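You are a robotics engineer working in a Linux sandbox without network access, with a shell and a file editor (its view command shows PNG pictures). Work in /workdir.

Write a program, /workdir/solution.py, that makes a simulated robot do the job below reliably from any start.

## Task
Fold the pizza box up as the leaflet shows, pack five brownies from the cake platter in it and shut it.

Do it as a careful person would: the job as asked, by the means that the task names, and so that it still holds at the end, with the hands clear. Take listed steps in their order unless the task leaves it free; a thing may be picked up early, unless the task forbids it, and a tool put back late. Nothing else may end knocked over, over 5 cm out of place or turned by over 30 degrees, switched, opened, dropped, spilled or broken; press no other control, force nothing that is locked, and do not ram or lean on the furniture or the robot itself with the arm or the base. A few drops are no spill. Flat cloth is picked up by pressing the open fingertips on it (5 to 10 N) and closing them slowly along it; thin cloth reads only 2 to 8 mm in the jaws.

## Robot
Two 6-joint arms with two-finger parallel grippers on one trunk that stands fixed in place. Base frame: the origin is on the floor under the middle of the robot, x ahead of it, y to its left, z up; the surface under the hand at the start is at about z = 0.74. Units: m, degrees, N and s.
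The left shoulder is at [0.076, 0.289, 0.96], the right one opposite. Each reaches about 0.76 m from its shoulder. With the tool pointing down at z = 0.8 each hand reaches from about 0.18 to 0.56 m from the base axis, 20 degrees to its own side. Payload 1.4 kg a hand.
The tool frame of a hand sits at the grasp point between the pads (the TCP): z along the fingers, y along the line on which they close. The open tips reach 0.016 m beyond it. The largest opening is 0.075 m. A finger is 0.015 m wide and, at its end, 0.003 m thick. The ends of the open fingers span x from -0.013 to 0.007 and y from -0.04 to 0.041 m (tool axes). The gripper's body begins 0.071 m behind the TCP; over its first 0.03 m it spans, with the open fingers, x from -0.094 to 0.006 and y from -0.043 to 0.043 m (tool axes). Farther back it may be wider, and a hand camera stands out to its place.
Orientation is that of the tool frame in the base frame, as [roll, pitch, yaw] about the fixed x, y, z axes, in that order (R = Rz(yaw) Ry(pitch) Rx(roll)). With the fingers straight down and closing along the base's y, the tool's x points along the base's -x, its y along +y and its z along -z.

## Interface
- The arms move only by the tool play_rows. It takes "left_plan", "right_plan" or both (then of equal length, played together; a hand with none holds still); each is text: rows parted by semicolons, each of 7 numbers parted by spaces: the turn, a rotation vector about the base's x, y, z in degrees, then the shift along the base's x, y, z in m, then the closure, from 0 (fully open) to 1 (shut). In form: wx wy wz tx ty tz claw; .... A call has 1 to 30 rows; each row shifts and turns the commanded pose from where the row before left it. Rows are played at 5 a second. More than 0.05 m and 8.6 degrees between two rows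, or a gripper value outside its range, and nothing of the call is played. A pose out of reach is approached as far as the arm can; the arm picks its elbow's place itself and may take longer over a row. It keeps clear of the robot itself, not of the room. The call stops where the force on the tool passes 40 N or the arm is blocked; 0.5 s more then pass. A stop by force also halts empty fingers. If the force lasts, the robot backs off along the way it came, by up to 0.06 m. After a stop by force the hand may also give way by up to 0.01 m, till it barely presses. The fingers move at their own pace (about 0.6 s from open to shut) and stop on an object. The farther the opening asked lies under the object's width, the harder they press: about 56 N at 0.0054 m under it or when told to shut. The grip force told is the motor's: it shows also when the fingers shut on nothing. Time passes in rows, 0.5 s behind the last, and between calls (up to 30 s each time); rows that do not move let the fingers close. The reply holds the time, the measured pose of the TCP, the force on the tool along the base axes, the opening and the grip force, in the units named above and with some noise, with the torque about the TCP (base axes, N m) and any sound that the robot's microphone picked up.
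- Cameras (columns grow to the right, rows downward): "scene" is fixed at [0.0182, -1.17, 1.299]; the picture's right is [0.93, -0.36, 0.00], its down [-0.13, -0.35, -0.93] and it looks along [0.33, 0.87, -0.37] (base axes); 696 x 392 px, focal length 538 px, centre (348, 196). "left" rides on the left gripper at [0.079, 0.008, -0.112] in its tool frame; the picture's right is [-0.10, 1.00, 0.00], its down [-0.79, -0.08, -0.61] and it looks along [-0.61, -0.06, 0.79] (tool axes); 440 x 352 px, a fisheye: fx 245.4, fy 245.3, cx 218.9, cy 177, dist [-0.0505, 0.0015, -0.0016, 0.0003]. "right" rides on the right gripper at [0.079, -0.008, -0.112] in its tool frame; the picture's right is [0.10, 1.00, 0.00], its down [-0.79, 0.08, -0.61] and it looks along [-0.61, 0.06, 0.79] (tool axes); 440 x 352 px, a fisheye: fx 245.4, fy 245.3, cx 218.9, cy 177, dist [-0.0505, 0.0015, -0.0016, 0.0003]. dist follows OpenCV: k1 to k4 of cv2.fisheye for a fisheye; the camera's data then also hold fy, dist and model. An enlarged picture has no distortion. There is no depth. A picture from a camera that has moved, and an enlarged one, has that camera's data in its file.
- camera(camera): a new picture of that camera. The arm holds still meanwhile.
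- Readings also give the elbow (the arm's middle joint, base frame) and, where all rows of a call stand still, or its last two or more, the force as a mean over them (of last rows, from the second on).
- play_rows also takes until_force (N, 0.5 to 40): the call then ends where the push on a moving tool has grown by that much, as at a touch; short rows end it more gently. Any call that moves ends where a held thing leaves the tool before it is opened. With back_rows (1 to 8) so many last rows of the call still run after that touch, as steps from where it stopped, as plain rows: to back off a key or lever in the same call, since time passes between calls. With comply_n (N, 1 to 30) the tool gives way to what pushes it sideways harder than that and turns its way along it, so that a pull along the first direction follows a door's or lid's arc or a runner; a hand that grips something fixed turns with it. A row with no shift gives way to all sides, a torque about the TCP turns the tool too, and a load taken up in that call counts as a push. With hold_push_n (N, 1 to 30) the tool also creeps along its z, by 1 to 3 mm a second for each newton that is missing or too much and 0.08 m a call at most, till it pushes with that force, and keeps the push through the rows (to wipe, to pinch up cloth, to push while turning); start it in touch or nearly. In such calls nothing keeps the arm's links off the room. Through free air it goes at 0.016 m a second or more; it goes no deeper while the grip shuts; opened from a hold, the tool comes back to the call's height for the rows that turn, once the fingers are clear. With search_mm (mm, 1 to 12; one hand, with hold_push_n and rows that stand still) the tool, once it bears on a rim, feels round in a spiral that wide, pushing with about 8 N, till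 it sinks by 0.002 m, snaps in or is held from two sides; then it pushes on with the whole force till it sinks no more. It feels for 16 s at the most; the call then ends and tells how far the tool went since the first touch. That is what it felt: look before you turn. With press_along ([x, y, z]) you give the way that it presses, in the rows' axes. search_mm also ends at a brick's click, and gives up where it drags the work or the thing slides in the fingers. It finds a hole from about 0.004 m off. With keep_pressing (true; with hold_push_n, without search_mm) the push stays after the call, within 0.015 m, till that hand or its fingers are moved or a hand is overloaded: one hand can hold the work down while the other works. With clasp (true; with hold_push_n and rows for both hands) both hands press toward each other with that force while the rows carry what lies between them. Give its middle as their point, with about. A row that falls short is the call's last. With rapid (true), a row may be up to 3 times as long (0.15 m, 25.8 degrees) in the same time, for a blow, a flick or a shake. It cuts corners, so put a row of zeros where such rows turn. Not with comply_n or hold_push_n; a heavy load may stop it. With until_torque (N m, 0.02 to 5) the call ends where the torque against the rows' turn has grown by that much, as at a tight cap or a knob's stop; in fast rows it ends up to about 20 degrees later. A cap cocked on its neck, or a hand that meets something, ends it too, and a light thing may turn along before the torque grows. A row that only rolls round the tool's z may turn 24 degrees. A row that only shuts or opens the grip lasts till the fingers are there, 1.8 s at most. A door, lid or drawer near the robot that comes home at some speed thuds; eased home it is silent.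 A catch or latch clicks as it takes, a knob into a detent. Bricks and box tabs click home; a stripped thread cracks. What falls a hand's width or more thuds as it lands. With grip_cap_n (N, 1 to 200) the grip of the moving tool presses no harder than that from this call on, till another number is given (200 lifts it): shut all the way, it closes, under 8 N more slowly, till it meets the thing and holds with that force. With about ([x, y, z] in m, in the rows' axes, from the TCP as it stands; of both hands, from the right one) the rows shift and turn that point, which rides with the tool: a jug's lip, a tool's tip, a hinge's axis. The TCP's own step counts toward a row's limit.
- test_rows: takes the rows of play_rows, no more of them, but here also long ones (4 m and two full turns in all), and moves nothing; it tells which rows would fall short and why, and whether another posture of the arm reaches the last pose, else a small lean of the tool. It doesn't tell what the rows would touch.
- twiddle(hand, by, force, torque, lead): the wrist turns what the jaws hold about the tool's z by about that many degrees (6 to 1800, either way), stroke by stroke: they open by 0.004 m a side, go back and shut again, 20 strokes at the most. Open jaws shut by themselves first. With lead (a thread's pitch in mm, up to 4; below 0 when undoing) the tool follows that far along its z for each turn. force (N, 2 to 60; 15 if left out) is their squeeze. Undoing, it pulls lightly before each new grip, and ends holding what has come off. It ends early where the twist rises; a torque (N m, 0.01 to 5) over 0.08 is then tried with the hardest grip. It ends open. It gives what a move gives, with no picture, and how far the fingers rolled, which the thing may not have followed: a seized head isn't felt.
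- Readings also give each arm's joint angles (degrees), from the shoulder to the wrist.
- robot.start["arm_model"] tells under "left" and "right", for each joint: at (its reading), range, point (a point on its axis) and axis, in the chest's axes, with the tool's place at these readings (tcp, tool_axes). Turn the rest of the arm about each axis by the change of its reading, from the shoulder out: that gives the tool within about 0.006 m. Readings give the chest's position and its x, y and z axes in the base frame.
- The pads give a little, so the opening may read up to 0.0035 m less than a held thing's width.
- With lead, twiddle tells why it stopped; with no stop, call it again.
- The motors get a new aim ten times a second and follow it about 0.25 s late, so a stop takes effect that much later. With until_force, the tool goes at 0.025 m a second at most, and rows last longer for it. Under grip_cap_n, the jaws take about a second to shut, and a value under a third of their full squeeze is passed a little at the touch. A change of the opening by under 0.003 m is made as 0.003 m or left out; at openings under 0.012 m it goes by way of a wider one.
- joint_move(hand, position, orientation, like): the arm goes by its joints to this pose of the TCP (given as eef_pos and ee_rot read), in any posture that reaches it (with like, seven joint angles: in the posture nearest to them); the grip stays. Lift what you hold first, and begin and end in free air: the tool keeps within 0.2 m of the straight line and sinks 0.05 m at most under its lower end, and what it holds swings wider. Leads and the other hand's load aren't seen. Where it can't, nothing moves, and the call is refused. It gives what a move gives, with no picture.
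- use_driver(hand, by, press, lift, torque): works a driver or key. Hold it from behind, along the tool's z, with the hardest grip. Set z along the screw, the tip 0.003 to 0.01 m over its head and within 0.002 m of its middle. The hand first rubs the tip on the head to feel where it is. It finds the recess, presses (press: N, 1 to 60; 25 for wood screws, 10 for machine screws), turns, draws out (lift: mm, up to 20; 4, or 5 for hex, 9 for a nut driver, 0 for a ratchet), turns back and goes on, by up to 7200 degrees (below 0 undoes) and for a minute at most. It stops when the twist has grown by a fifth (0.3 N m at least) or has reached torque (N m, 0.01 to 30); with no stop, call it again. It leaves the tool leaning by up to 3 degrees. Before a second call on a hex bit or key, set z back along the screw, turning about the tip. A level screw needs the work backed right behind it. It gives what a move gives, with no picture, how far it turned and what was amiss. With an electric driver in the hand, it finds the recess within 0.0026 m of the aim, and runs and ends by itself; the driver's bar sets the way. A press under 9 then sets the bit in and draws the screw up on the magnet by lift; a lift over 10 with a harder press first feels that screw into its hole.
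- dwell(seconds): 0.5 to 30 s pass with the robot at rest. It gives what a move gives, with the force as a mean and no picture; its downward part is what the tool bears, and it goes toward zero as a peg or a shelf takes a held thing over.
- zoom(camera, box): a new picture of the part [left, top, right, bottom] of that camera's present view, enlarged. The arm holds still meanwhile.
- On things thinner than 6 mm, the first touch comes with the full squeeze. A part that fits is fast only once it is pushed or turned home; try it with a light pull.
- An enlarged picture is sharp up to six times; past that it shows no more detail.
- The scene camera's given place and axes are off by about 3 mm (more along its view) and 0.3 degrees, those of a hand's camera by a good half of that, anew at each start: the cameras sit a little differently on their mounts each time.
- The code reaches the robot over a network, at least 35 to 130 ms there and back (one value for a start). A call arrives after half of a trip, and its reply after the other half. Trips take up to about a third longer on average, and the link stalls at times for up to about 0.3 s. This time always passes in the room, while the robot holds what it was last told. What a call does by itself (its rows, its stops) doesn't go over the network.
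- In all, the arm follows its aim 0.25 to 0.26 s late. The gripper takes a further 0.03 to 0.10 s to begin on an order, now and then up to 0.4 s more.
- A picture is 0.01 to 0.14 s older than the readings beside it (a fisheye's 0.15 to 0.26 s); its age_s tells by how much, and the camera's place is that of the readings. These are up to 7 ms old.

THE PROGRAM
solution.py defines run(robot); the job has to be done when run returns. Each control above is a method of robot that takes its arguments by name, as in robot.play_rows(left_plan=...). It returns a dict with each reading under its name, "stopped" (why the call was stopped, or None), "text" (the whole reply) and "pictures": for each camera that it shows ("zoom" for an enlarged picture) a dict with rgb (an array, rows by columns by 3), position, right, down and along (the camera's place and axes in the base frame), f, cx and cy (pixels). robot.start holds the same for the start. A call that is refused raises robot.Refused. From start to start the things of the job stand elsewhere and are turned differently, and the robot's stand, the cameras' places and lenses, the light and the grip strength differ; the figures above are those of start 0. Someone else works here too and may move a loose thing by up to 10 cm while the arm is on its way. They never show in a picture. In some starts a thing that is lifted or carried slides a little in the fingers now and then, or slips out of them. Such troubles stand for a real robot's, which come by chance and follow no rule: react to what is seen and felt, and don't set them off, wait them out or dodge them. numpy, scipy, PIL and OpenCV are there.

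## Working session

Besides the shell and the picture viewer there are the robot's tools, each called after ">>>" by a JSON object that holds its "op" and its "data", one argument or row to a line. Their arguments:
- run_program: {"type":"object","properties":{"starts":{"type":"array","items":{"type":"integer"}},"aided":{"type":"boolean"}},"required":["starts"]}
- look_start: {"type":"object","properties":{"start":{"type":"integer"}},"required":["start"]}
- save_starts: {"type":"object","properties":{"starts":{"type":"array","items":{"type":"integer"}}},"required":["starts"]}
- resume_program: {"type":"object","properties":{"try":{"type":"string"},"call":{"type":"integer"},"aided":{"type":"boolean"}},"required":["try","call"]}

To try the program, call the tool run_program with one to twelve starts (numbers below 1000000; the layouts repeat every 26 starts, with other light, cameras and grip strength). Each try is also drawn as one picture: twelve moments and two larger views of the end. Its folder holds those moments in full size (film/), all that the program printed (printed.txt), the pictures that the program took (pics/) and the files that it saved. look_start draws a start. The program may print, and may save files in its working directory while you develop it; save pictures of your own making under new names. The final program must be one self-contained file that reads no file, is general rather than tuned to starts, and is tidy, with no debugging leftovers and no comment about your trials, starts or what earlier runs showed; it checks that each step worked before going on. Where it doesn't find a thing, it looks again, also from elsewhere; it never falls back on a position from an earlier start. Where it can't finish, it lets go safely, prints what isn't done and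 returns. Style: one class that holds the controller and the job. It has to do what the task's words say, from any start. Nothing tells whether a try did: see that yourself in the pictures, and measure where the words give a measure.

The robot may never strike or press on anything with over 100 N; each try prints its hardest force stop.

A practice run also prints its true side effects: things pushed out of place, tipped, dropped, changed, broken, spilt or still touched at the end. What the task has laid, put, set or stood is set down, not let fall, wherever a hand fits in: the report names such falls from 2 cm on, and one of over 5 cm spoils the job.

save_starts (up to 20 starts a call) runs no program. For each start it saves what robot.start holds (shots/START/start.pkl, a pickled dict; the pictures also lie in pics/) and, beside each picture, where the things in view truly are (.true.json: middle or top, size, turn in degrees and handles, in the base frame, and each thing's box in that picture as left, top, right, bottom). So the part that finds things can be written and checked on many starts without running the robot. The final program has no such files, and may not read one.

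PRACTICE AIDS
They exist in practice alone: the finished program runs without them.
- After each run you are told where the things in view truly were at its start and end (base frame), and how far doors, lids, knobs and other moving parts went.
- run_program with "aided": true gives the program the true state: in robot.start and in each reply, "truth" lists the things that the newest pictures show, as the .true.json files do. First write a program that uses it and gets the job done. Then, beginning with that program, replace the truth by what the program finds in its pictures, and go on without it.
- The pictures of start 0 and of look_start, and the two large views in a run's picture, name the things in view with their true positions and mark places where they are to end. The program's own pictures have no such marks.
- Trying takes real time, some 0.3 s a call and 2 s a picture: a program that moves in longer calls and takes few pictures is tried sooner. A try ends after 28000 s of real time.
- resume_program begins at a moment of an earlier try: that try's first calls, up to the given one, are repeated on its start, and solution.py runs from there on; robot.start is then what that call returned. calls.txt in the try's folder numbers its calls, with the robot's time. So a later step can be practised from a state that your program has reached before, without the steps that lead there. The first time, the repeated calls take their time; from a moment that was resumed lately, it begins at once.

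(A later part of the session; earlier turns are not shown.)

>>> {"op": "run_program", "data": {
  "starts": [0,2,4,6,8,12,13,18,21,23],
  "aided": true
}}

```text
start 0: the program ran to its end; ended at 768 s after 376 calls; force stops 22, the hardest at 45 N; side effects: none; picture: runs/086_start0/film.png
truly, at the start (base frame, m): pizza box middle [0.428, -0.04, 0.741], turned -177.0 degrees; brownie middle [0.615, -0.2, 0.757], turned -87.0 degrees; pizza box inside top [0.428, -0.041, 0.743], turned -177.0 degrees; brownie middle [0.616, -0.122, 0.757], turned -88.0 degrees; brownie middle [0.614, 0.033, 0.757], turned -92.0 degrees; brownie middle [0.616, 0.11, 0.757], turned -87.0 degrees; brownie middle [0.615, -0.045, 0.757], turned -91.0 degrees; pizza box right front ear middle [0.299, 0.081, 0.741], turned to -0.0 degrees (shut 90.0, open 0.0); pizza box right back ear middle [0.313, -0.173, 0.741], turned to 0.0 degrees (shut 90.0, open 0.0); pizza box right lid wing middle [0.33, -0.298, 0.741], turned to 0.0 degrees (shut 90.0, open 0.0); pizza box back wall middle [0.435, -0.167, 0.741], turned to -0.0 degrees (shut 90.0, open 0.0); pizza box front wall middle [0.421, 0.088, 0.741], turned to -0.0 degrees (shut 90.0, open 0.0); pizza box wall top middle [0.42, 0.116, 0.741], turned to -0.0 degrees (shut 90.0, open 0.0); pizza box inner wall middle [0.418, 0.145, 0.741], turned to 0.0 degrees (shut 90.0, open 0.0); pizza box lid middle [0.441, -0.289, 0.741], turned to 0.0 degrees (shut 90.0, open 0.0); pizza box right side middle [0.306, -0.046, 0.741], turned to 0.0 degrees (shut 90.0, open 0.0)
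truly, at the end (base frame, m): pizza box middle [0.331, 0.004, 0.741], turned 145.0 degrees; brownie middle [0.617, -0.2, 0.757], turned -87.0 degrees; pizza box inside top [0.33, 0.002, 0.743], turned 145.0 degrees; brownie middle [0.618, -0.122, 0.757], turned -88.0 degrees; brownie middle [0.615, 0.033, 0.757], turned -91.0 degrees; brownie middle [0.616, 0.11, 0.757], turned -86.0 degrees; brownie middle [0.616, -0.045, 0.757], turned -91.0 degrees; pizza box left lid wing middle [0.278, -0.268, 0.746], turned to 0.9 degrees (shut 90.0, open 0.0); pizza box lid flap middle [0.121, -0.297, 0.748], turned to 0.2 degrees (shut 90.0, open 0.0); pizza box lid middle [0.188, -0.2, 0.746], turned to -1.5 degrees (shut 90.0, open 0.0); pizza box right front ear middle [0.333, 0.124, 0.767], turned to 86.4 degrees (shut 90.0, open 0.0); pizza box left back ear middle [0.33, -0.117, 0.767], turned to 87.2 degrees (shut 90.0, open 0.0); pizza box wall top middle [0.412, 0.119, 0.779], turned to 29.7 degrees (shut 90.0, open 0.0); pizza box inner wall middle [0.4, 0.102, 0.793], turned to 82.0 degrees (shut 90.0, open 0.0); pizza box back wall middle [0.258, -0.101, 0.743], turned to 2.7 degrees (shut 90.0, open 0.0); pizza box front wall middle [0.401, 0.103, 0.758], turned to 41.3 degrees (shut 90.0, open 0.0)
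truly, parts that move: pizza box right front ear turns from 90 (shut) to 0 (open) degrees: -0 at the start, -77.6 to 134.7 on the way, 86.4 at the end; pizza box right back ear turns from 90 (shut) to 0 (open) degrees: 0 at the start, -77.6 to 161.9 on the way, 83.4 at the end; pizza box right lid wing turns from 90 (shut) to 0 (open) degrees: 0 at the start, 0 to 0.2 on the way, 0.2 at the end; pizza box back wall turns from 90 (shut) to 0 (open) degrees: -0 at the start, -0.6 to 20.2 on the way, 2.7 at the end; pizza box front wall turns from 90 (shut) to 0 (open) degrees: -0 at the start, -0.1 to 92.4 on the way, 41.3 at the end; pizza box wall top turns from 90 (shut) to 0 (open) degrees: -0 at the start, -0.3 to 66.2 on the way, 29.7 at the end; pizza box inner wall turns from 90 (shut) to 0 (open) degrees: 0 at the start, 0 to 139.9 on the way, 82 at the end; pizza box lid turns from 90 (shut) to 0 (open) degrees: 0 at the start, -2.2 to 0 on the way, -1.5 at the end
stage1 #17 t22; stage2 #99 t205; stage3 #118 t246; stage4 #149 t308; GIVEUP the front wall does not lock
MARK stop #374 t763 nFE=86 nBE=83 BW=10 FW=41 WT=30 IW=82 L=-2 nS=90 fFE=86 fS=90 fBE=87; MARK end #376 t768 nFE=86 nBE=83 BW=3 FW=41 WT=30 IW=82 nS=90 fFE=86 fS=90 fBE=87;

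start 2: the program ran to its end; ended at 911 s after 435 calls; force stops 19, the hardest at 49 N; side effects: none; picture: runs/086_start2/film.png
truly, at the start (base frame, m): pizza box middle [0.351, -0.021, 0.741], turned 173.0 degrees; brownie middle [0.563, -0.164, 0.757], turned -88.0 degrees; pizza box inside top [0.351, -0.023, 0.743], turned 173.0 degrees; brownie middle [0.562, 0.069, 0.757], turned -87.0 degrees; brownie middle [0.562, -0.086, 0.757], turned -91.0 degrees; brownie middle [0.562, -0.241, 0.757], turned -87.0 degrees; brownie middle [0.561, -0.009, 0.757], turned -92.0 degrees; pizza box right front ear middle [0.246, 0.12, 0.741], turned to -0.0 degrees (shut 90.0, open 0.0); pizza box right side middle [0.23, -0.006, 0.741], turned to 0.0 degrees (shut 90.0, open 0.0); pizza box front wall middle [0.367, 0.105, 0.741], turned to -0.0 degrees (shut 90.0, open 0.0); pizza box lid flap middle [0.305, -0.385, 0.741], turned to 0.0 degrees (shut 90.0, open 0.0); pizza box wall top middle [0.371, 0.134, 0.741], turned to -0.0 degrees (shut 90.0, open 0.0); pizza box inner wall middle [0.374, 0.162, 0.741], turned to 0.0 degrees (shut 90.0, open 0.0); pizza box right back ear middle [0.214, -0.132, 0.741], turned to 0.0 degrees (shut 90.0, open 0.0); pizza box back wall middle [0.335, -0.148, 0.741], turned to -0.0 degrees (shut 90.0, open 0.0); pizza box right lid wing middle [0.208, -0.258, 0.741], turned to 0.0 degrees (shut 90.0, open 0.0)
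truly, at the end (base frame, m): pizza box middle [0.35, 0.155, 0.741], turned -171.0 degrees; brownie middle [0.563, -0.164, 0.757], turned -88.0 degrees; pizza box inside top [0.35, 0.153, 0.743], turned -171.0 degrees; brownie middle [0.562, 0.069, 0.757], turned -87.0 degrees; brownie middle [0.562, -0.086, 0.757], turned -91.0 degrees; brownie middle [0.562, -0.241, 0.757], turned -87.0 degrees; brownie middle [0.561, -0.009, 0.757], turned -92.0 degrees; pizza box wall top middle [0.334, 0.252, 0.793], turned to 76.8 degrees (shut 90.0, open 0.0); pizza box front wall middle [0.334, 0.255, 0.767], turned to 89.6 degrees (shut 90.0, open 0.0); pizza box inner wall middle [0.335, 0.248, 0.769], turned to 102.2 degrees (shut 90.0, open 0.0); pizza box lid flap middle [0.401, -0.162, 0.858], turned to 60.4 degrees (shut 90.0, open 0.0); pizza box right side middle [0.254, 0.14, 0.767], turned to 88.7 degrees (shut 90.0, open 0.0); pizza box left side middle [0.446, 0.17, 0.767], turned to 88.8 degrees (shut 90.0, open 0.0); pizza box right lid wing middle [0.294, -0.087, 0.809], turned to 86.6 degrees (shut 90.0, open 0.0); pizza box lid middle [0.387, -0.079, 0.789], turned to 28.7 degrees (shut 90.0, open 0.0); folded teal t-shirt middle [0.665, -0.429, 0.771], turned -89.0 degrees
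truly, parts that move: pizza box right front ear turns from 90 (shut) to 0 (open) degrees: -0 at the start, -77.3 to 139.8 on the way, 89.6 at the end; pizza box right side turns from 90 (shut) to 0 (open) degrees: 0 at the start, 0 to 160.6 on the way, 88.7 at the end; pizza box front wall turns from 90 (shut) to 0 (open) degrees: -0 at the start, -0.1 to 100.1 on the way, 89.6 at the end; pizza box lid flap turns from 90 (shut) to 0 (open) degrees: 0 at the start, -25.8 to 117.5 on the way, 60.4 at the end; pizza box wall top turns from 90 (shut) to 0 (open) degrees: -0 at the start, -0.2 to 89.7 on the way, 76.8 at the end; pizza box inner wall turns from 90 (shut) to 0 (open) degrees: 0 at the start, 0 to 129.7 on the way, 102.2 at the end; pizza box right back ear turns from 90 (shut) to 0 (open) degrees: 0 at the start, -77.2 to 161.2 on the way, 82.8 at the end; pizza box back wall turns from 90 (shut) to 0 (open) degrees: -0 at the start, -0.6 to 1.5 on the way, 0 at the end
stage1 #17 t21; stage2 #91 t176; stage3 #109 t213; stage4 #142 t276; stage5 #355 t726; GIVEUP the flap does not stay folded in
MARK stop #430 t902 nFE=90 nS=89 FW=90 FL=60 WT=78 IW=103 nBE=83 nW=87 L=30 fW=101 fS=89 fFE=90 fBE=83; MARK end #435 t911 nFE=90 nS=89 FW=90 FL=60 WT=77 IW=102 nBE=83 nW=87 L=30 fW=101 fS=89 fFE=90 fBE=83;

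start 4: the program ran to its end; ended at 797 s after 409 calls; force stops 5, the hardest at 45 N; side effects: none; picture: runs/086_start4/film.png
truly, at the start (base frame, m): pizza box middle [0.474, 0.182, 0.741], turned 177.0 degrees; brownie middle [0.665, -0.1, 0.757], turned -87.0 degrees; pizza box inside top [0.474, 0.181, 0.743], turned 177.0 degrees; brownie middle [0.666, -0.022, 0.757], turned -88.0 degrees; brownie middle [0.665, 0.055, 0.757], turned -91.0 degrees; brownie middle [0.664, 0.133, 0.757], turned -92.0 degrees; brownie middle [0.666, 0.21, 0.757], turned -87.0 degrees; pizza box right side middle [0.352, 0.188, 0.741], turned to 0.0 degrees (shut 90.0, open 0.0); pizza box right back ear middle [0.346, 0.062, 0.741], turned to 0.0 degrees (shut 90.0, open 0.0); pizza box right front ear middle [0.359, 0.316, 0.741], turned to -0.0 degrees (shut 90.0, open 0.0); pizza box back wall middle [0.468, 0.055, 0.741], turned to -0.0 degrees (shut 90.0, open 0.0); pizza box front wall middle [0.48, 0.309, 0.741], turned to -0.0 degrees (shut 90.0, open 0.0); pizza box right lid wing middle [0.35, -0.065, 0.741], turned to 0.0 degrees (shut 90.0, open 0.0); pizza box wall top middle [0.482, 0.338, 0.741], turned to -0.0 degrees (shut 90.0, open 0.0); pizza box inner wall middle [0.483, 0.367, 0.741], turned to 0.0 degrees (shut 90.0, open 0.0); pizza box lid flap middle [0.456, -0.184, 0.741], turned to 0.0 degrees (shut 90.0, open 0.0)
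truly, at the end (base frame, m): pizza box wall top middle [0.35, 0.227, 0.794], turned to 72.4 degrees (shut 90.0, open 0.0); pizza box front wall middle [0.35, 0.23, 0.767], turned to 89.8 degrees (shut 90.0, open 0.0); pizza box inner wall middle [0.35, 0.223, 0.769], turned to 106.5 degrees (shut 90.0, open 0.0); pizza box lid middle [0.352, 0.122, 0.789], turned to 93.6 degrees (shut 90.0, open 0.0); pizza box right side middle [0.255, 0.127, 0.767], turned to 89.5 degrees (shut 90.0, open 0.0); pizza box right lid wing middle [0.259, 0.123, 0.769], turned to 88.0 degrees (shut 90.0, open 0.0); pizza box left side middle [0.448, 0.13, 0.767], turned to 90.8 degrees (shut 90.0, open 0.0)
truly, parts that move: pizza box right side turns from 90 (shut) to 0 (open) degrees: 0 at the start, 0 to 160.5 on the way, 89.5 at the end; pizza box right back ear turns from 90 (shut) to 0 (open) degrees: 0 at the start, -77 to 164.9 on the way, 89.8 at the end; pizza box right front ear turns from 90 (shut) to 0 (open) degrees: -0 at the start, -77.1 to 138 on the way, 89.6 at the end; pizza box back wall turns from 90 (shut) to 0 (open) degrees: -0 at the start, -0.3 to 90.3 on the way, 90.3 at the end; pizza box front wall turns from 90 (shut) to 0 (open) degrees: -0 at the start, -0.1 to 90.7 on the way, 89.8 at the end; pizza box right lid wing turns from 90 (shut) to 0 (open) degrees: 0 at the start, 0 to 156.4 on the way, 88 at the end; pizza box wall top turns from 90 (shut) to 0 (open) degrees: -0 at the start, -1.5 to 87.4 on the way, 72.4 at the end; pizza box inner wall turns from 90 (shut) to 0 (open) degrees: 0 at the start, 0 to 140.4 on the way, 106.5 at the end
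stage1 #17 t21; stage2 #102 t202; stage3 #119 t238; stage4 #151 t300; stage5 #203 t402; stage6 #274 t573; stage7 #386 t737; stage8 #407 t794; MARK stop #407 t794 nS=90 nBE=90 nFE=90 BW=90 FW=90 nW=88 WT=72 IW=106 FL=96 L=94 fBE=86 fS=91 fFE=90 fW=88; MARK end #409 t797 nS=90 nBE=90 nFE=90 BW=90 FW=90 nW=88 WT=72 IW=106 FL=96 L=94 fBE=86 fS=91 fFE=90 fW=88;

start 6: the program ran to its end; ended at 1156 s after 606 calls; force stops 36, the hardest at 50 N; side effects: brownie broken; brownie was dropped, not set down; brownie was let fall 7 cm into its place; picture: runs/086_start6/film.png
truly, at the start (base frame, m): pizza box middle [0.28, -0.1, 0.741], turned -169.0 degrees; brownie middle [0.515, -0.095, 0.757], turned -91.0 degrees; pizza box inside top [0.28, -0.102, 0.743], turned -169.0 degrees; brownie middle [0.514, -0.017, 0.757], turned -92.0 degrees; brownie middle [0.516, 0.06, 0.757], turned -87.0 degrees; brownie middle [0.515, -0.25, 0.757], turned -87.0 degrees; brownie middle [0.516, -0.172, 0.757], turned -88.0 degrees; pizza box back wall middle [0.305, -0.225, 0.741], turned to -0.0 degrees (shut 90.0, open 0.0); pizza box lid middle [0.329, -0.344, 0.741], turned to 0.0 degrees (shut 90.0, open 0.0); pizza box right back ear middle [0.185, -0.248, 0.741], turned to 0.0 degrees (shut 90.0, open 0.0); pizza box right lid wing middle [0.219, -0.37, 0.741], turned to 0.0 degrees (shut 90.0, open 0.0); pizza box left back ear middle [0.424, -0.2, 0.741], turned to 0.0 degrees (shut 90.0, open 0.0); pizza box left lid wing middle [0.439, -0.326, 0.741], turned to 0.0 degrees (shut 90.0, open 0.0); pizza box right side middle [0.16, -0.124, 0.741], turned to 0.0 degrees (shut 90.0, open 0.0); pizza box left side middle [0.4, -0.076, 0.741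], turned to 0.0 degrees (shut 90.0, open 0.0); pizza box lid flap middle [0.351, -0.46, 0.741], turned to 0.0 degrees (shut 90.0, open 0.0)
truly, at the end (base frame, m): pizza box middle [0.303, 0.119, 0.741], turned 179.0 degrees; brownie middle [0.34, 0.064, 0.753], turned 0.0 degrees; pizza box inside top [0.303, 0.118, 0.743], turned 179.0 degrees; brownie middle [0.262, 0.068, 0.753], turned -1.0 degrees; brownie middle [0.343, 0.114, 0.753], turned -1.0 degrees; brownie middle [0.263, 0.118, 0.753], turned -1.0 degrees; brownie middle [0.345, 0.169, 0.753], turned 180.0 degrees; pizza box wall top middle [0.305, 0.218, 0.794], turned to 72.9 degrees (shut 90.0, open 0.0); pizza box lid flap middle [0.296, -0.215, 0.797], turned to 102.8 degrees (shut 90.0, open 0.0); pizza box front wall middle [0.305, 0.221, 0.767], turned to 89.7 degrees (shut 90.0, open 0.0); pizza box inner wall middle [0.305, 0.214, 0.769], turned to 106.0 degrees (shut 90.0, open 0.0); yellow t-shirt middle [0.623, 0.359, 0.773], its own corners (two of the hem, then the upper outer ends) [[0.608, 0.316, 0.741], [0.603, 0.37, 0.741], [0.604, 0.458, 0.741], [0.675, 0.314, 0.741]], the middle of its top edge [0.625, 0.389, 0.797], 19% lying open; folded teal t-shirt middle [0.615, -0.43, 0.771], turned -89.0 degrees; pizza box left lid wing middle [0.391, -0.129, 0.79], turned to 86.8 degrees (shut 90.0, open 0.0); folded blue t-shirt middle [0.625, -0.426, 0.75], turned -91.0 degrees; pizza box lid middle [0.298, -0.125, 0.77], turned to -20.0 degrees (shut 90.0, open 0.0)
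truly, parts that move: pizza box back wall turns from 90 (shut) to 0 (open) degrees: -0 at the start, -1.7 to 32.7 on the way, 24.2 at the end; pizza box lid turns from 90 (shut) to 0 (open) degrees: 0 at the start, -20 to 17.1 on the way, -20 at the end; pizza box right back ear turns from 90 (shut) to 0 (open) degrees: 0 at the start, -76.9 to 162.3 on the way, 84.3 at the end; pizza box right lid wing turns from 90 (shut) to 0 (open) degrees: 0 at the start, 0 to 156.6 on the way, 86.1 at the end; pizza box left back ear turns from 90 (shut) to 0 (open) degrees: 0 at the start, -68.2 to 167.4 on the way, 87.3 at the end; pizza box left lid wing turns from 90 (shut) to 0 (open) degrees: 0 at the start, -0.3 to 159.4 on the way, 86.8 at the end; pizza box right side turns from 90 (shut) to 0 (open) degrees: 0 at the start, 0 to 160.5 on the way, 89.8 at the end; pizza box left side turns from 90 (shut) to 0 (open) degrees: 0 at the start, 0 to 157.7 on the way, 90.9 at the end
stage1 #17 t22; stage2 #89 t156; stage3 #121 t216; stage4 #152 t277; stage5 #391 t741; stage6 #473 t935; stage7 #583 t1096; stage8 #604 t1152; MARK stop #604 t1152 BW=24 L=-20 nBE=84 nW=86 fBE=87 fW=87 nS=90 fS=91 FL=103 FW=90 WT=73 IW=106 fFE=90 nFE=90; MARK end #606 t1156 BW=24 L=-20 nBE=84 nW=86 fBE=87 fW=87 nS=90 fS=91 FL=103 FW=90 WT=73 IW=106 fFE=90 nFE=90;

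start 8: the program ran to its end; ended at 925 s after 479 calls; force stops 18, the hardest at 47 N; side effects: none; picture: runs/086_start8/film.png
truly, at the start (base frame, m): pizza box middle [0.287, -0.085, 0.741], turned 171.0 degrees; brownie middle [0.514, -0.017, 0.757], turned -92.0 degrees; pizza box inside top [0.286, -0.087, 0.743], turned 171.0 degrees; brownie middle [0.515, -0.095, 0.757], turned -91.0 degrees; brownie middle [0.516, 0.06, 0.757], turned -87.0 degrees; brownie middle [0.516, -0.172, 0.757], turned -88.0 degrees; brownie middle [0.515, -0.25, 0.757], turned -87.0 degrees; pizza box wall top middle [0.311, 0.069, 0.741], turned to -0.0 degrees (shut 90.0, open 0.0); pizza box front wall middle [0.306, 0.04, 0.741], turned to -0.0 degrees (shut 90.0, open 0.0); pizza box inner wall middle [0.315, 0.097, 0.741], turned to 0.0 degrees (shut 90.0, open 0.0); pizza box right front ear middle [0.186, 0.06, 0.741], turned to -0.0 degrees (shut 90.0, open 0.0); pizza box left front ear middle [0.427, 0.022, 0.741], turned to -0.0 degrees (shut 90.0, open 0.0); pizza box right side middle [0.166, -0.066, 0.741], turned to 0.0 degrees (shut 90.0, open 0.0); pizza box back wall middle [0.267, -0.211, 0.741], turned to -0.0 degrees (shut 90.0, open 0.0); pizza box left side middle [0.407, -0.104, 0.741], turned to 0.0 degrees (shut 90.0, open 0.0); pizza box left back ear middle [0.387, -0.23, 0.741], turned to 0.0 degrees (shut 90.0, open 0.0)
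truly, at the end (base frame, m): pizza box middle [0.313, 0.006, 0.741], turned 137.0 degrees; brownie middle [0.514, -0.018, 0.757], turned -92.0 degrees; pizza box inside top [0.312, 0.004, 0.743], turned 137.0 degrees; brownie middle [0.515, -0.095, 0.757], turned -91.0 degrees; brownie middle [0.516, 0.06, 0.757], turned -87.0 degrees; brownie middle [0.516, -0.173, 0.757], turned -88.0 degrees; brownie middle [0.515, -0.25, 0.757], turned -87.0 degrees; pizza box left lid wing middle [0.221, -0.255, 0.748], turned to 0.3 degrees (shut 90.0, open 0.0); folded teal t-shirt middle [0.615, -0.43, 0.771], turned -89.0 degrees; yellow t-shirt middle [0.623, 0.359, 0.773], its own corners (two of the hem, then the upper outer ends) [[0.608, 0.316, 0.741], [0.603, 0.37, 0.741], [0.604, 0.458, 0.741], [0.675, 0.314, 0.741]], the middle of its top edge [0.625, 0.389, 0.797], 19% lying open; folded blue t-shirt middle [0.625, -0.426, 0.75], turned -91.0 degrees; pizza box right front ear middle [0.333, 0.123, 0.766], turned to 88.2 degrees (shut 90.0, open 0.0); pizza box lid middle [0.142, -0.175, 0.747], turned to -1.3 degrees (shut 90.0, open 0.0); pizza box left back ear middle [0.294, -0.113, 0.767], turned to 87.0 degrees (shut 90.0, open 0.0); pizza box wall top middle [0.41, 0.107, 0.78], turned to 31.3 degrees (shut 90.0, open 0.0); pizza box inner wall middle [0.394, 0.091, 0.793], turned to 81.1 degrees (shut 90.0, open 0.0)
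truly, parts that move: pizza box wall top turns from 90 (shut) to 0 (open) degrees: -0 at the start, -1.3 to 70.8 on the way, 31.3 at the end; pizza box front wall turns from 90 (shut) to 0 (open) degrees: -0 at the start, -0.1 to 92.5 on the way, 43.2 at the end; pizza box inner wall turns from 90 (shut) to 0 (open) degrees: 0 at the start, 0 to 139.7 on the way, 81.1 at the end; pizza box right front ear turns from 90 (shut) to 0 (open) degrees: -0 at the start, -77.6 to 131.3 on the way, 88.2 at the end; pizza box left front ear turns from 90 (shut) to 0 (open) degrees: -0 at the start, -60.4 to 131.7 on the way, 87.2 at the end; pizza box right side turns from 90 (shut) to 0 (open) degrees: 0 at the start, 0 to 160.7 on the way, 91.5 at the end; pizza box back wall turns from 90 (shut) to 0 (open) degrees: -0 at the start, -0.3 to 19.1 on the way, 9.4 at the end; pizza box left side turns from 90 (shut) to 0 (open) degrees: 0 at the start, 0 to 156.5 on the way, 90.5 at the end
stage1 #19 t23; stage2 #105 t196; stage3 #137 t256; stage4 #180 t336; GIVEUP the front wall does not lock
MARK stop #477 t920 WT=31 FW=43 IW=81 nFE=88 fFE=87 nS=92 BW=9 fS=90 fBE=87 L=-2 nBE=85; MARK end #479 t925 WT=31 FW=43 IW=81 nFE=88 fFE=87 nS=92 BW=9 fS=90 fBE=87 nBE=85;

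start 12: the program ran to its end; ended at 746 s after 369 calls; force stops 12, the hardest at 44 N; side effects: none; picture: runs/086_start12/film.png
truly, at the start (base frame, m): pizza box middle [0.377, 0.054, 0.741], turned -174.0 degrees; brownie middle [0.566, 0.21, 0.757], turned -87.0 degrees; pizza box inside top [0.377, 0.052, 0.743], turned -174.0 degrees; brownie middle [0.564, 0.133, 0.757], turned -92.0 degrees; brownie middle [0.566, -0.022, 0.757], turned -88.0 degrees; brownie middle [0.565, -0.1, 0.757], turned -87.0 degrees; brownie middle [0.565, 0.055, 0.757], turned -91.0 degrees; pizza box right back ear middle [0.268, -0.084, 0.741], turned to 0.0 degrees (shut 90.0, open 0.0); pizza box right lid wing middle [0.29, -0.209, 0.741], turned to 0.0 degrees (shut 90.0, open 0.0); pizza box back wall middle [0.389, -0.073, 0.741], turned to -0.0 degrees (shut 90.0, open 0.0); pizza box right side middle [0.255, 0.042, 0.741], turned to 0.0 degrees (shut 90.0, open 0.0); pizza box lid middle [0.401, -0.194, 0.741], turned to 0.0 degrees (shut 90.0, open 0.0); pizza box left back ear middle [0.511, -0.06, 0.741], turned to 0.0 degrees (shut 90.0, open 0.0); pizza box left lid wing middle [0.513, -0.186, 0.741], turned to 0.0 degrees (shut 90.0, open 0.0); pizza box lid flap middle [0.413, -0.311, 0.741], turned to 0.0 degrees (shut 90.0, open 0.0); pizza box right front ear middle [0.243, 0.169, 0.741], turned to -0.0 degrees (shut 90.0, open 0.0)
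truly, at the end (base frame, m): pizza box middle [0.391, 0.261, 0.741], turned 172.0 degrees; brownie middle [0.566, 0.21, 0.757], turned -87.0 degrees; pizza box inside top [0.391, 0.259, 0.743], turned 172.0 degrees; brownie middle [0.564, 0.133, 0.757], turned -92.0 degrees; brownie middle [0.566, -0.022, 0.757], turned -88.0 degrees; brownie middle [0.565, -0.1, 0.757], turned -87.0 degrees; brownie middle [0.565, 0.055, 0.757], turned -91.0 degrees; pizza box wall top middle [0.405, 0.358, 0.794], turned to 72.0 degrees (shut 90.0, open 0.0); pizza box front wall middle [0.406, 0.361, 0.767], turned to 89.8 degrees (shut 90.0, open 0.0); pizza box inner wall middle [0.405, 0.355, 0.769], turned to 106.9 degrees (shut 90.0, open 0.0); pizza box right side middle [0.296, 0.274, 0.767], turned to 90.1 degrees (shut 90.0, open 0.0); pizza box left side middle [0.486, 0.247, 0.767], turned to 91.4 degrees (shut 90.0, open 0.0); pizza box right back ear middle [0.31, 0.172, 0.767], turned to 88.1 degrees (shut 90.0, open 0.0); pizza box lid flap middle [0.344, -0.072, 0.864], turned to -10.4 degrees (shut 90.0, open 0.0); pizza box left back ear middle [0.444, 0.154, 0.766], turned to 90.0 degrees (shut 90.0, open 0.0); pizza box back wall middle [0.374, 0.138, 0.754], turned to 28.0 degrees (shut 90.0, open 0.0)
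truly, parts that move: pizza box right back ear turns from 90 (shut) to 0 (open) degrees: 0 at the start, -75.5 to 168.3 on the way, 88.1 at the end; pizza box right lid wing turns from 90 (shut) to 0 (open) degrees: 0 at the start, 0 to 156.8 on the way, 86.4 at the end; pizza box back wall turns from 90 (shut) to 0 (open) degrees: -0 at the start, -1.2 to 28 on the way, 28 at the end; pizza box right side turns from 90 (shut) to 0 (open) degrees: 0 at the start, 0 to 160.1 on the way, 90.1 at the end; pizza box lid turns from 90 (shut) to 0 (open) degrees: 0 at the start, -1.9 to 17 on the way, 0.1 at the end; pizza box left back ear turns from 90 (shut) to 0 (open) degrees: 0 at the start, -63.3 to 172 on the way, 90 at the end; pizza box left lid wing turns from 90 (shut) to 0 (open) degrees: 0 at the start, -0.6 to 158.3 on the way, 89.6 at the end; pizza box lid flap turns from 90 (shut) to 0 (open) degrees: 0 at the start, -25.4 to 1.1 on the way, -10.4 at the end
stage1 #17 t25; stage2 #97 t194; stage3 #136 t270; stage4 #187 t368; stage5 #298 t588; GIVEUP the near wing cannot be gripped
MARK stop #364 t736 nBE=88 nW=86 nS=90 fBE=90 fW=90 FL=-10 nFE=90 IW=107 WT=73 FW=90 fS=91 fFE=90; MARK end #369 t746 nBE=88 nW=86 nS=90 fBE=90 fW=90 FL=-10 nFE=90 IW=107 WT=72 FW=90 fS=91 fFE=90;

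start 13: the program ran to its end; ended at 1246 s after 708 calls; force stops 19, the hardest at 43 N; side effects: brownie broken; picture: runs/086_start13/film.png
truly, at the start (base frame, m): pizza box middle [0.476, -0.11, 0.741], turned 174.0 degrees; brownie middle [0.716, -0.172, 0.757], turned -88.0 degrees; pizza box inside top [0.475, -0.112, 0.743], turned 174.0 degrees; brownie middle [0.714, -0.017, 0.757], turned -92.0 degrees; brownie middle [0.715, -0.25, 0.757], turned -87.0 degrees; brownie middle [0.716, 0.06, 0.757], turned -87.0 degrees; brownie middle [0.715, -0.095, 0.757], turned -91.0 degrees; pizza box right back ear middle [0.342, -0.224, 0.741], turned to 0.0 degrees (shut 90.0, open 0.0); pizza box right side middle [0.354, -0.098, 0.741], turned to 0.0 degrees (shut 90.0, open 0.0); pizza box right lid wing middle [0.339, -0.351, 0.741], turned to 0.0 degrees (shut 90.0, open 0.0); pizza box back wall middle [0.463, -0.237, 0.741], turned to -0.0 degrees (shut 90.0, open 0.0); pizza box right front ear middle [0.367, 0.029, 0.741], turned to -0.0 degrees (shut 90.0, open 0.0); pizza box lid middle [0.451, -0.358, 0.741], turned to 0.0 degrees (shut 90.0, open 0.0); pizza box inner wall middle [0.494, 0.074, 0.741], turned to 0.0 degrees (shut 90.0, open 0.0); pizza box wall top middle [0.491, 0.045, 0.741], turned to -0.0 degrees (shut 90.0, open 0.0); pizza box front wall middle [0.488, 0.017, 0.741], turned to -0.0 degrees (shut 90.0, open 0.0)
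truly, at the end (base frame, m): pizza box middle [0.417, 0.128, 0.741], turned 179.0 degrees; brownie middle [0.455, 0.079, 0.753], turned 0.0 degrees; pizza box inside top [0.417, 0.126, 0.743], turned 179.0 degrees; brownie middle [0.378, 0.09, 0.753], turned -1.0 degrees; brownie middle [0.457, 0.131, 0.753], turned -1.0 degrees; brownie middle [0.376, 0.144, 0.753], turned 0.0 degrees; brownie middle [0.46, 0.18, 0.753], turned 180.0 degrees; pizza box wall top middle [0.418, 0.26, 0.786], turned to 43.1 degrees (shut 90.0, open 0.0); pizza box inner wall middle [0.418, 0.235, 0.794], turned to 71.4 degrees (shut 90.0, open 0.0); pizza box right front ear middle [0.35, 0.229, 0.768], turned to 86.5 degrees (shut 90.0, open 0.0); pizza box front wall middle [0.418, 0.245, 0.762], turned to 53.1 degrees (shut 90.0, open 0.0); pizza box lid flap middle [0.413, -0.202, 0.818], turned to 100.6 degrees (shut 90.0, open 0.0); pizza box left front ear middle [0.485, 0.227, 0.767], turned to 87.7 degrees (shut 90.0, open 0.0); pizza box right side middle [0.32, 0.129, 0.767], turned to 88.7 degrees (shut 90.0, open 0.0); pizza box right lid wing middle [0.32, -0.114, 0.8], turned to 85.5 degrees (shut 90.0, open 0.0); pizza box lid middle [0.414, -0.116, 0.779], turned to -10.4 degrees (shut 90.0, open 0.0)
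truly, parts that move: pizza box right back ear turns from 90 (shut) to 0 (open) degrees: 0 at the start, -77.3 to 163.5 on the way, 84.1 at the end; pizza box right side turns from 90 (shut) to 0 (open) degrees: 0 at the start, 0 to 160.6 on the way, 88.7 at the end; pizza box right lid wing turns from 90 (shut) to 0 (open) degrees: 0 at the start, 0 to 156.1 on the way, 85.5 at the end; pizza box back wall turns from 90 (shut) to 0 (open) degrees: -0 at the start, -0.2 to 24.7 on the way, 24 at the end; pizza box right front ear turns from 90 (shut) to 0 (open) degrees: -0 at the start, -77.4 to 137.9 on the way, 86.5 at the end; pizza box lid turns from 90 (shut) to 0 (open) degrees: 0 at the start, -10.4 to 19.4 on the way, -10.4 at the end; pizza box inner wall turns from 90 (shut) to 0 (open) degrees: 0 at the start, 0 to 126.3 on the way, 71.4 at the end; pizza box wall top turns from 90 (shut) to 0 (open) degrees: -0 at the start, -0.7 to 81.8 on the way, 43.1 at the end
stage1 #17 t20; stage2 #121 t227; stage3 #141 t269; stage4 #172 t330; stage5 #371 t726; stage6 #444 t895; stage7 #688 t1215; GIVEUP the front wall cannot be gripped
MARK stop #706 t1243 nBE=84 nS=89 nW=86 BW=24 nFE=86 L=-10 IW=71 WT=43 FW=53 FL=101 fFE=88 fW=86 fBE=88 fS=90; MARK end #708 t1246 nBE=84 nS=89 nW=86 BW=24 nFE=86 L=-10 IW=71 WT=43 FW=53 FL=101 fFE=88 fW=86 fBE=88 fS=90;

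start 18: the program ran to its end; ended at 673 s after 325 calls; force stops 2, the hardest at 41 N; side effects: none; picture: runs/086_start18/film.png
truly, at the start (base frame, m): pizza box middle [0.406, 0.026, 0.741], turned 170.0 degrees; brownie middle [0.61, -0.141, 0.757], turned -87.0 degrees; pizza box inside top [0.406, 0.024, 0.743], turned 170.0 degrees; brownie middle [0.61, 0.014, 0.757], turned -91.0 degrees; brownie middle [0.611, 0.169, 0.757], turned -87.0 degrees; brownie middle [0.609, 0.092, 0.757], turned -92.0 degrees; brownie middle [0.611, -0.063, 0.757], turned -88.0 degrees; pizza box right front ear middle [0.307, 0.172, 0.741], turned to -0.0 degrees (shut 90.0, open 0.0); pizza box lid middle [0.364, -0.22, 0.741], turned to 0.0 degrees (shut 90.0, open 0.0); pizza box back wall middle [0.385, -0.1, 0.741], turned to -0.0 degrees (shut 90.0, open 0.0); pizza box right side middle [0.286, 0.046, 0.741], turned to 0.0 degrees (shut 90.0, open 0.0); pizza box front wall middle [0.428, 0.151, 0.741], turned to -0.0 degrees (shut 90.0, open 0.0); pizza box right lid wing middle [0.253, -0.205, 0.741], turned to 0.0 degrees (shut 90.0, open 0.0); pizza box right back ear middle [0.265, -0.079, 0.741], turned to 0.0 degrees (shut 90.0, open 0.0); pizza box wall top middle [0.433, 0.18, 0.741], turned to -0.0 degrees (shut 90.0, open 0.0); pizza box left lid wing middle [0.474, -0.242, 0.741], turned to 0.0 degrees (shut 90.0, open 0.0)
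truly, at the end (base frame, m): pizza box middle [0.368, 0.133, 0.742], turned -174.0 degrees; brownie middle [0.61, -0.141, 0.757], turned -88.0 degrees; pizza box inside top [0.368, 0.131, 0.744], turned -174.0 degrees; brownie middle [0.612, 0.014, 0.757], turned -92.0 degrees; brownie middle [0.614, 0.169, 0.757], turned -88.0 degrees; brownie middle [0.611, 0.092, 0.757], turned -93.0 degrees; brownie middle [0.612, -0.063, 0.757], turned -89.0 degrees; pizza box wall top middle [0.358, 0.231, 0.794], turned to 72.6 degrees (shut 90.0, open 0.0); pizza box front wall middle [0.358, 0.234, 0.767], turned to 89.7 degrees (shut 90.0, open 0.0); pizza box inner wall middle [0.358, 0.227, 0.769], turned to 106.2 degrees (shut 90.0, open 0.0); pizza box lid flap middle [0.4, -0.17, 0.878], turned to 60.3 degrees (shut 90.0, open 0.0); pizza box right side middle [0.272, 0.123, 0.768], turned to 88.8 degrees (shut 90.0, open 0.0); pizza box right lid wing middle [0.298, -0.096, 0.818], turned to 86.5 degrees (shut 90.0, open 0.0); pizza box left side middle [0.464, 0.143, 0.768], turned to 90.6 degrees (shut 90.0, open 0.0); pizza box lid middle [0.392, -0.096, 0.799], turned to 38.5 degrees (shut 90.0, open 0.0)
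truly, parts that move: pizza box right front ear turns from 90 (shut) to 0 (open) degrees: -0 at the start, -77.3 to 138.2 on the way, 89.6 at the end; pizza box lid turns from 90 (shut) to 0 (open) degrees: 0 at the start, -2.8 to 100.2 on the way, 38.5 at the end; pizza box back wall turns from 90 (shut) to 0 (open) degrees: -0 at the start, -2.1 to 5.3 on the way, -2 at the end; pizza box right side turns from 90 (shut) to 0 (open) degrees: 0 at the start, 0 to 160.6 on the way, 88.8 at the end; pizza box front wall turns from 90 (shut) to 0 (open) degrees: -0 at the start, -0.1 to 90.7 on the way, 89.7 at the end; pizza box right lid wing turns from 90 (shut) to 0 (open) degrees: 0 at the start, -0.5 to 159.5 on the way, 86.5 at the end; pizza box right back ear turns from 90 (shut) to 0 (open) degrees: 0 at the start, -77.2 to 161.3 on the way, 80.6 at the end; pizza box wall top turns from 90 (shut) to 0 (open) degrees: -0 at the start, -1.1 to 88.9 on the way, 72.6 at the end
stage1 #17 t22; stage2 #121 t238; stage3 #140 t278; stage4 #172 t340; stage5 #225 t445; GIVEUP the flap does not stay folded in
MARK stop #320 t663 nFE=90 L=40 BW=5 nS=89 FW=90 nW=87 nBE=81 WT=74 fW=87 IW=106 FL=60 fFE=90 fS=91 fBE=87; MARK end #325 t672 nFE=90 L=38 BW=-2 nS=89 FW=90 nW=86 nBE=81 WT=73 fW=87 IW=106 FL=60 fFE=90 fS=91 fBE=87;

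start 21: the program ran to its end; ended at 951 s after 540 calls; force stops 5, the hardest at 43 N; side effects: none; picture: runs/086_start21/film.png
truly, at the start (base frame, m): pizza box middle [0.449, -0.026, 0.741], turned -179.0 degrees; brownie middle [0.664, -0.017, 0.757], turned -92.0 degrees; pizza box inside top [0.449, -0.028, 0.743], turned -179.0 degrees; brownie middle [0.666, 0.06, 0.757], turned -87.0 degrees; brownie middle [0.665, -0.25, 0.757], turned -87.0 degrees; brownie middle [0.665, -0.095, 0.757], turned -91.0 degrees; brownie middle [0.666, -0.172, 0.757], turned -88.0 degrees; pizza box right back ear middle [0.328, -0.154, 0.741], turned to 0.0 degrees (shut 90.0, open 0.0); pizza box right front ear middle [0.326, 0.1, 0.741], turned to -0.0 degrees (shut 90.0, open 0.0); pizza box right lid wing middle [0.339, -0.28, 0.741], turned to 0.0 degrees (shut 90.0, open 0.0); pizza box right side middle [0.327, -0.028, 0.741], turned to 0.0 degrees (shut 90.0, open 0.0); pizza box back wall middle [0.45, -0.154, 0.741], turned to -0.0 degrees (shut 90.0, open 0.0); pizza box front wall middle [0.448, 0.101, 0.741], turned to -0.0 degrees (shut 90.0, open 0.0); pizza box wall top middle [0.447, 0.13, 0.741], turned to -0.0 degrees (shut 90.0, open 0.0); pizza box lid middle [0.451, -0.276, 0.741], turned to 0.0 degrees (shut 90.0, open 0.0); pizza box inner wall middle [0.447, 0.158, 0.741], turned to 0.0 degrees (shut 90.0, open 0.0)
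truly, at the end (base frame, m): pizza box middle [0.379, 0.182, 0.741], turned 176.0 degrees; brownie middle [0.415, 0.12, 0.753], turned -4.0 degrees; pizza box inside top [0.379, 0.18, 0.743], turned 176.0 degrees; brownie middle [0.335, 0.133, 0.753], turned -4.0 degrees; brownie middle [0.418, 0.168, 0.753], turned -4.0 degrees; brownie middle [0.339, 0.181, 0.753], turned -4.0 degrees; brownie middle [0.422, 0.216, 0.753], turned 176.0 degrees; pizza box wall top middle [0.39, 0.322, 0.778], turned to 46.9 degrees (shut 90.0, open 0.0); pizza box inner wall middle [0.388, 0.298, 0.789], turned to 76.0 degrees (shut 90.0, open 0.0); pizza box front wall middle [0.388, 0.302, 0.758], turned to 40.4 degrees (shut 90.0, open 0.0); pizza box right side middle [0.283, 0.188, 0.767], turned to 89.3 degrees (shut 90.0, open 0.0); pizza box left side middle [0.476, 0.175, 0.767], turned to 89.0 degrees (shut 90.0, open 0.0); pizza box right lid wing middle [0.276, 0.052, 0.878], turned to 85.9 degrees (shut 90.0, open 0.0); pizza box right back ear middle [0.304, 0.087, 0.767], turned to 87.6 degrees (shut 90.0, open 0.0); pizza box lid flap middle [0.369, 0.03, 0.967], turned to 95.1 degrees (shut 90.0, open 0.0); pizza box lid middle [0.368, 0.026, 0.871], turned to 38.4 degrees (shut 90.0, open 0.0)
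truly, parts that move: pizza box right back ear turns from 90 (shut) to 0 (open) degrees: 0 at the start, -75.6 to 168.6 on the way, 87.6 at the end; pizza box right front ear turns from 90 (shut) to 0 (open) degrees: -0 at the start, -75.6 to 131.2 on the way, 85.6 at the end; pizza box right lid wing turns from 90 (shut) to 0 (open) degrees: 0 at the start, 0 to 156.2 on the way, 85.9 at the end; pizza box right side turns from 90 (shut) to 0 (open) degrees: 0 at the start, 0 to 160.1 on the way, 89.3 at the end; pizza box back wall turns from 90 (shut) to 0 (open) degrees: -0 at the start, -1.2 to 90.5 on the way, 41.7 at the end; pizza box front wall turns from 90 (shut) to 0 (open) degrees: -0 at the start, -0.1 to 90.6 on the way, 40.4 at the end; pizza box wall top turns from 90 (shut) to 0 (open) degrees: -0 at the start, -1 to 83.3 on the way, 46.9 at the end; pizza box lid turns from 90 (shut) to 0 (open) degrees: 0 at the start, -14 to 76.9 on the way, 38.4 at the end
stage1 #17 t22; stage2 #128 t250; stage3 #147 t289; stage4 #179 t351; stage5 #234 t458; stage6 #301 t612; stage7 #501 t860; stage8 #538 t947; MARK stop #538 t947 nBE=88 nFE=86 nW=86 nS=89 BW=42 FW=40 WT=47 L=38 IW=76 FL=95 fFE=86 fS=89 fW=87 fBE=88; MARK end #540 t951 nBE=88 nFE=86 nW=86 nS=89 BW=42 FW=40 WT=47 L=38 IW=76 FL=95 fFE=86 fS=89 fW=87 fBE=88;

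start 23: the program ran to its end; ended at 600 s after 293 calls; force stops 14, the hardest at 43 N; side effects: bake box on the floor; picture: runs/086_start23/film.png
truly, at the start (base frame, m): pizza box middle [0.452, 0.036, 0.741], turned 173.0 degrees; brownie middle [0.664, 0.133, 0.757], turned -92.0 degrees; pizza box inside top [0.451, 0.034, 0.743], turned 173.0 degrees; brownie middle [0.665, 0.055, 0.757], turned -91.0 degrees; brownie middle [0.666, -0.022, 0.757], turned -88.0 degrees; brownie middle [0.666, 0.21, 0.757], turned -87.0 degrees; brownie middle [0.665, -0.1, 0.757], turned -87.0 degrees; pizza box right front ear middle [0.345, 0.176, 0.741], turned to -0.0 degrees (shut 90.0, open 0.0); pizza box right back ear middle [0.316, -0.076, 0.741], turned to 0.0 degrees (shut 90.0, open 0.0); pizza box right side middle [0.33, 0.05, 0.741], turned to 0.0 degrees (shut 90.0, open 0.0); pizza box right lid wing middle [0.311, -0.202, 0.741], turned to 0.0 degrees (shut 90.0, open 0.0); pizza box front wall middle [0.466, 0.162, 0.741], turned to -0.0 degrees (shut 90.0, open 0.0); pizza box wall top middle [0.47, 0.191, 0.741], turned to -0.0 degrees (shut 90.0, open 0.0); pizza box inner wall middle [0.473, 0.219, 0.741], turned to 0.0 degrees (shut 90.0, open 0.0); pizza box back wall middle [0.437, -0.091, 0.741], turned to -0.0 degrees (shut 90.0, open 0.0); pizza box lid middle [0.423, -0.212, 0.741], turned to 0.0 degrees (shut 90.0, open 0.0)
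truly, at the end (base frame, m): pizza box middle [0.348, 0.199, 0.02], turned -177.0 degrees; brownie middle [0.664, 0.133, 0.757], turned -92.0 degrees; pizza box inside top [0.349, 0.198, 0.021], turned -177.0 degrees; brownie middle [0.665, 0.055, 0.757], turned -91.0 degrees; brownie middle [0.666, -0.022, 0.757], turned -88.0 degrees; brownie middle [0.666, 0.21, 0.757], turned -87.0 degrees; brownie middle [0.665, -0.1, 0.757], turned -87.0 degrees
truly, parts that move: pizza box right front ear turns from 90 (shut) to 0 (open) degrees: -0 at the start, -76.2 to 134.7 on the way, 87.4 at the end; pizza box right back ear turns from 90 (shut) to 0 (open) degrees: 0 at the start, -76.2 to 164.9 on the way, 85.3 at the end; pizza box right side turns from 90 (shut) to 0 (open) degrees: 0 at the start, 0 to 160.3 on the way, 90.7 at the end; pizza box right lid wing turns from 90 (shut) to 0 (open) degrees: 0 at the start, 0 to 0 on the way, 0 at the end; pizza box front wall turns from 90 (shut) to 0 (open) degrees: -0 at the start, -0.1 to 91.5 on the way, 43.5 at the end; pizza box wall top turns from 90 (shut) to 0 (open) degrees: -0 at the start, -0.3 to 79.4 on the way, 25.5 at the end; pizza box inner wall turns from 90 (shut) to 0 (open) degrees: 0 at the start, 0 to 139.2 on the way, 86.1 at the end; pizza box back wall turns from 90 (shut) to 0 (open) degrees: -0 at the start, -0.3 to 19.4 on the way, 8.7 at the end
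stage1 #17 t24; stage2 #99 t203; stage3 #116 t240; stage4 #147 t303; GIVEUP the box is not to be seen
MARK stop #291 t596 nFE=87 nBE=85 nS=91 FW=44 WT=26 IW=86 BW=9 fFE=87 fS=90 fBE=86; MARK end #293 t600 nFE=87 nBE=85 nS=91 FW=44 WT=26 IW=86 BW=9 fFE=87 fS=90 fBE=86;
```

```bash
cd /workdir; for n in 4 2 6 12 13 18 21; do echo "$n: $(grep -E 'WT=|lick' runs/086_start$n/log.txt | grep -v MARK | sed -E 's/^(#[0-9]+) t([0-9]+) ([a-z_]+)[^ ]*.*(WT=[0-9]+).*(lick).*/\1 \3 \4 CLICK/; s/^(#[0-9]+) t([0-9]+) ([a-z_]+).*(WT=[0-9]+).*/\1 t\2 \3 \4/; s/^(#[0-9]+) t([0-9]+) ([a-z_]+).*lick.*/\1 CLICK/' | awk '/lock/{f=1} f' | tail -22 | sed 's/WT=//' | tr '\n' ';')"; done | cut -c1-700
```

```text
4: #185 t375 lock 38;#187 t379 lock 42;#189 t381 recover 46;#190 t384 lock 47;#192 t386 recover 54;#193 t388 lock 56;#195 t390 recover 69;#198 t394 recover 81;#201 t398 recover 87;#202 t400 lock 86;#209 t410 park 79;#231 t462 present 77;#238 t478 twist 76;#257 t531 twist 75;#274 t573 leave_box 74;#396 t762 leave_box 72;
2: #313 t632 fold_fron 2;#332 t676 stroke 4;#334 t681 stroke 3;#335 t684 stroke 9;#336 t688 stroke 6;#338 t693 stroke 3;#339 t695 stroke 10;#340 t699 stroke 12;#342 t704 recover 25;#344 t708 roll 47;#345 t710 roll 57;#346 t713 lock 48;#347 t714 lock 50;#348 t717 lock 60;#350 t718 recover 85;#353 t723 recover 90;#361 t735 park 81;#391 t807 stand_bac 80;#400 t826 twist 78;#415 t867 squeeze 77;#417 t872 squeeze 78;#422 t883 squeeze 77;
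6: #379 t723 lock 44;#381 t727 lock 46;#383 t730 recover 58;#386 t734 recover 83;#389 t738 recover 88;#390 t740 lock 87;#399 t753 park 79;#422 t806 present 77;#460 t901 twist 76;#473 t935 leave_box 74;#593 t1121 leave_box 73;
12: #251 t493 lock 50;#252 t495 fold_fron 39;#271 t542 stroke 35;#273 t546 recover 38;#274 t547 stroke 36;#277 t552 recover 43;#280 t557 recover 44;#281 t559 stroke 46;#282 t562 roll 57;#283 t564 lock 53;#284 t566 lock 56;#285 t568 lock 60;#287 t571 recover 68;#288 t573 lock 69;#290 t575 recover 74;#293 t580 recover 82;#296 t584 recover 85;#297 t586 lock 83;#307 t599 recover 76;#332 t660 present 75;#340 t677 recover 74;#368 t744 leave_box 72;
13: #358 t702 stroke 12;#359 t705 stroke 20;#360 t707 roll 35;#361 t709 roll 53;#362 t712 lock 50;#363 t713 lock 53;#364 t716 lock 56;#366 t718 recover 67;#367 lock 80 CLICK;#369 t722 recover 82;#381 t737 take_box 81;#382 t740 park 74;#421 t836 twist 72;#438 t878 squeeze 71;#444 t895 leave_box 48;#446 t899 overhead 47;#692 t1222 take_box 45;#693 t1223 take_box 44;#698 t1230 take_box 46;#700 t1234 leave_box 44;#704 t1239 take_box 45;#705 t1240 take_box 44;
18: #213 t426 lock 43;#215 t430 lock 46;#217 t433 recover 52;#218 t435 lock 62;#220 t437 recover 84;#223 t441 recover 89;#224 t443 lock 87;#231 t454 park 82;#242 t480 present 80;#264 t524 twist 79;#298 t607 twist 78;#304 t627 squeeze 76;#312 t643 squeeze 75;#318 t658 squeeze 74;
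21: #222 t440 lock 45;#224 t444 lock 49;#226 t446 recover 68;#227 t448 lock 74;#229 t450 recover 83;#240 t467 park 76;#268 t532 twist 74;#294 t598 squeeze 73;#301 t612 leave_box 72;#512 t887 leave_box 44;#513 t890 backstop 50;#514 t891 backstop 59;#515 t892 backstop 65;#516 t894 lower_lid 52;#518 t900 lower_lid 49;#530 t932 lower_lid 47;
```

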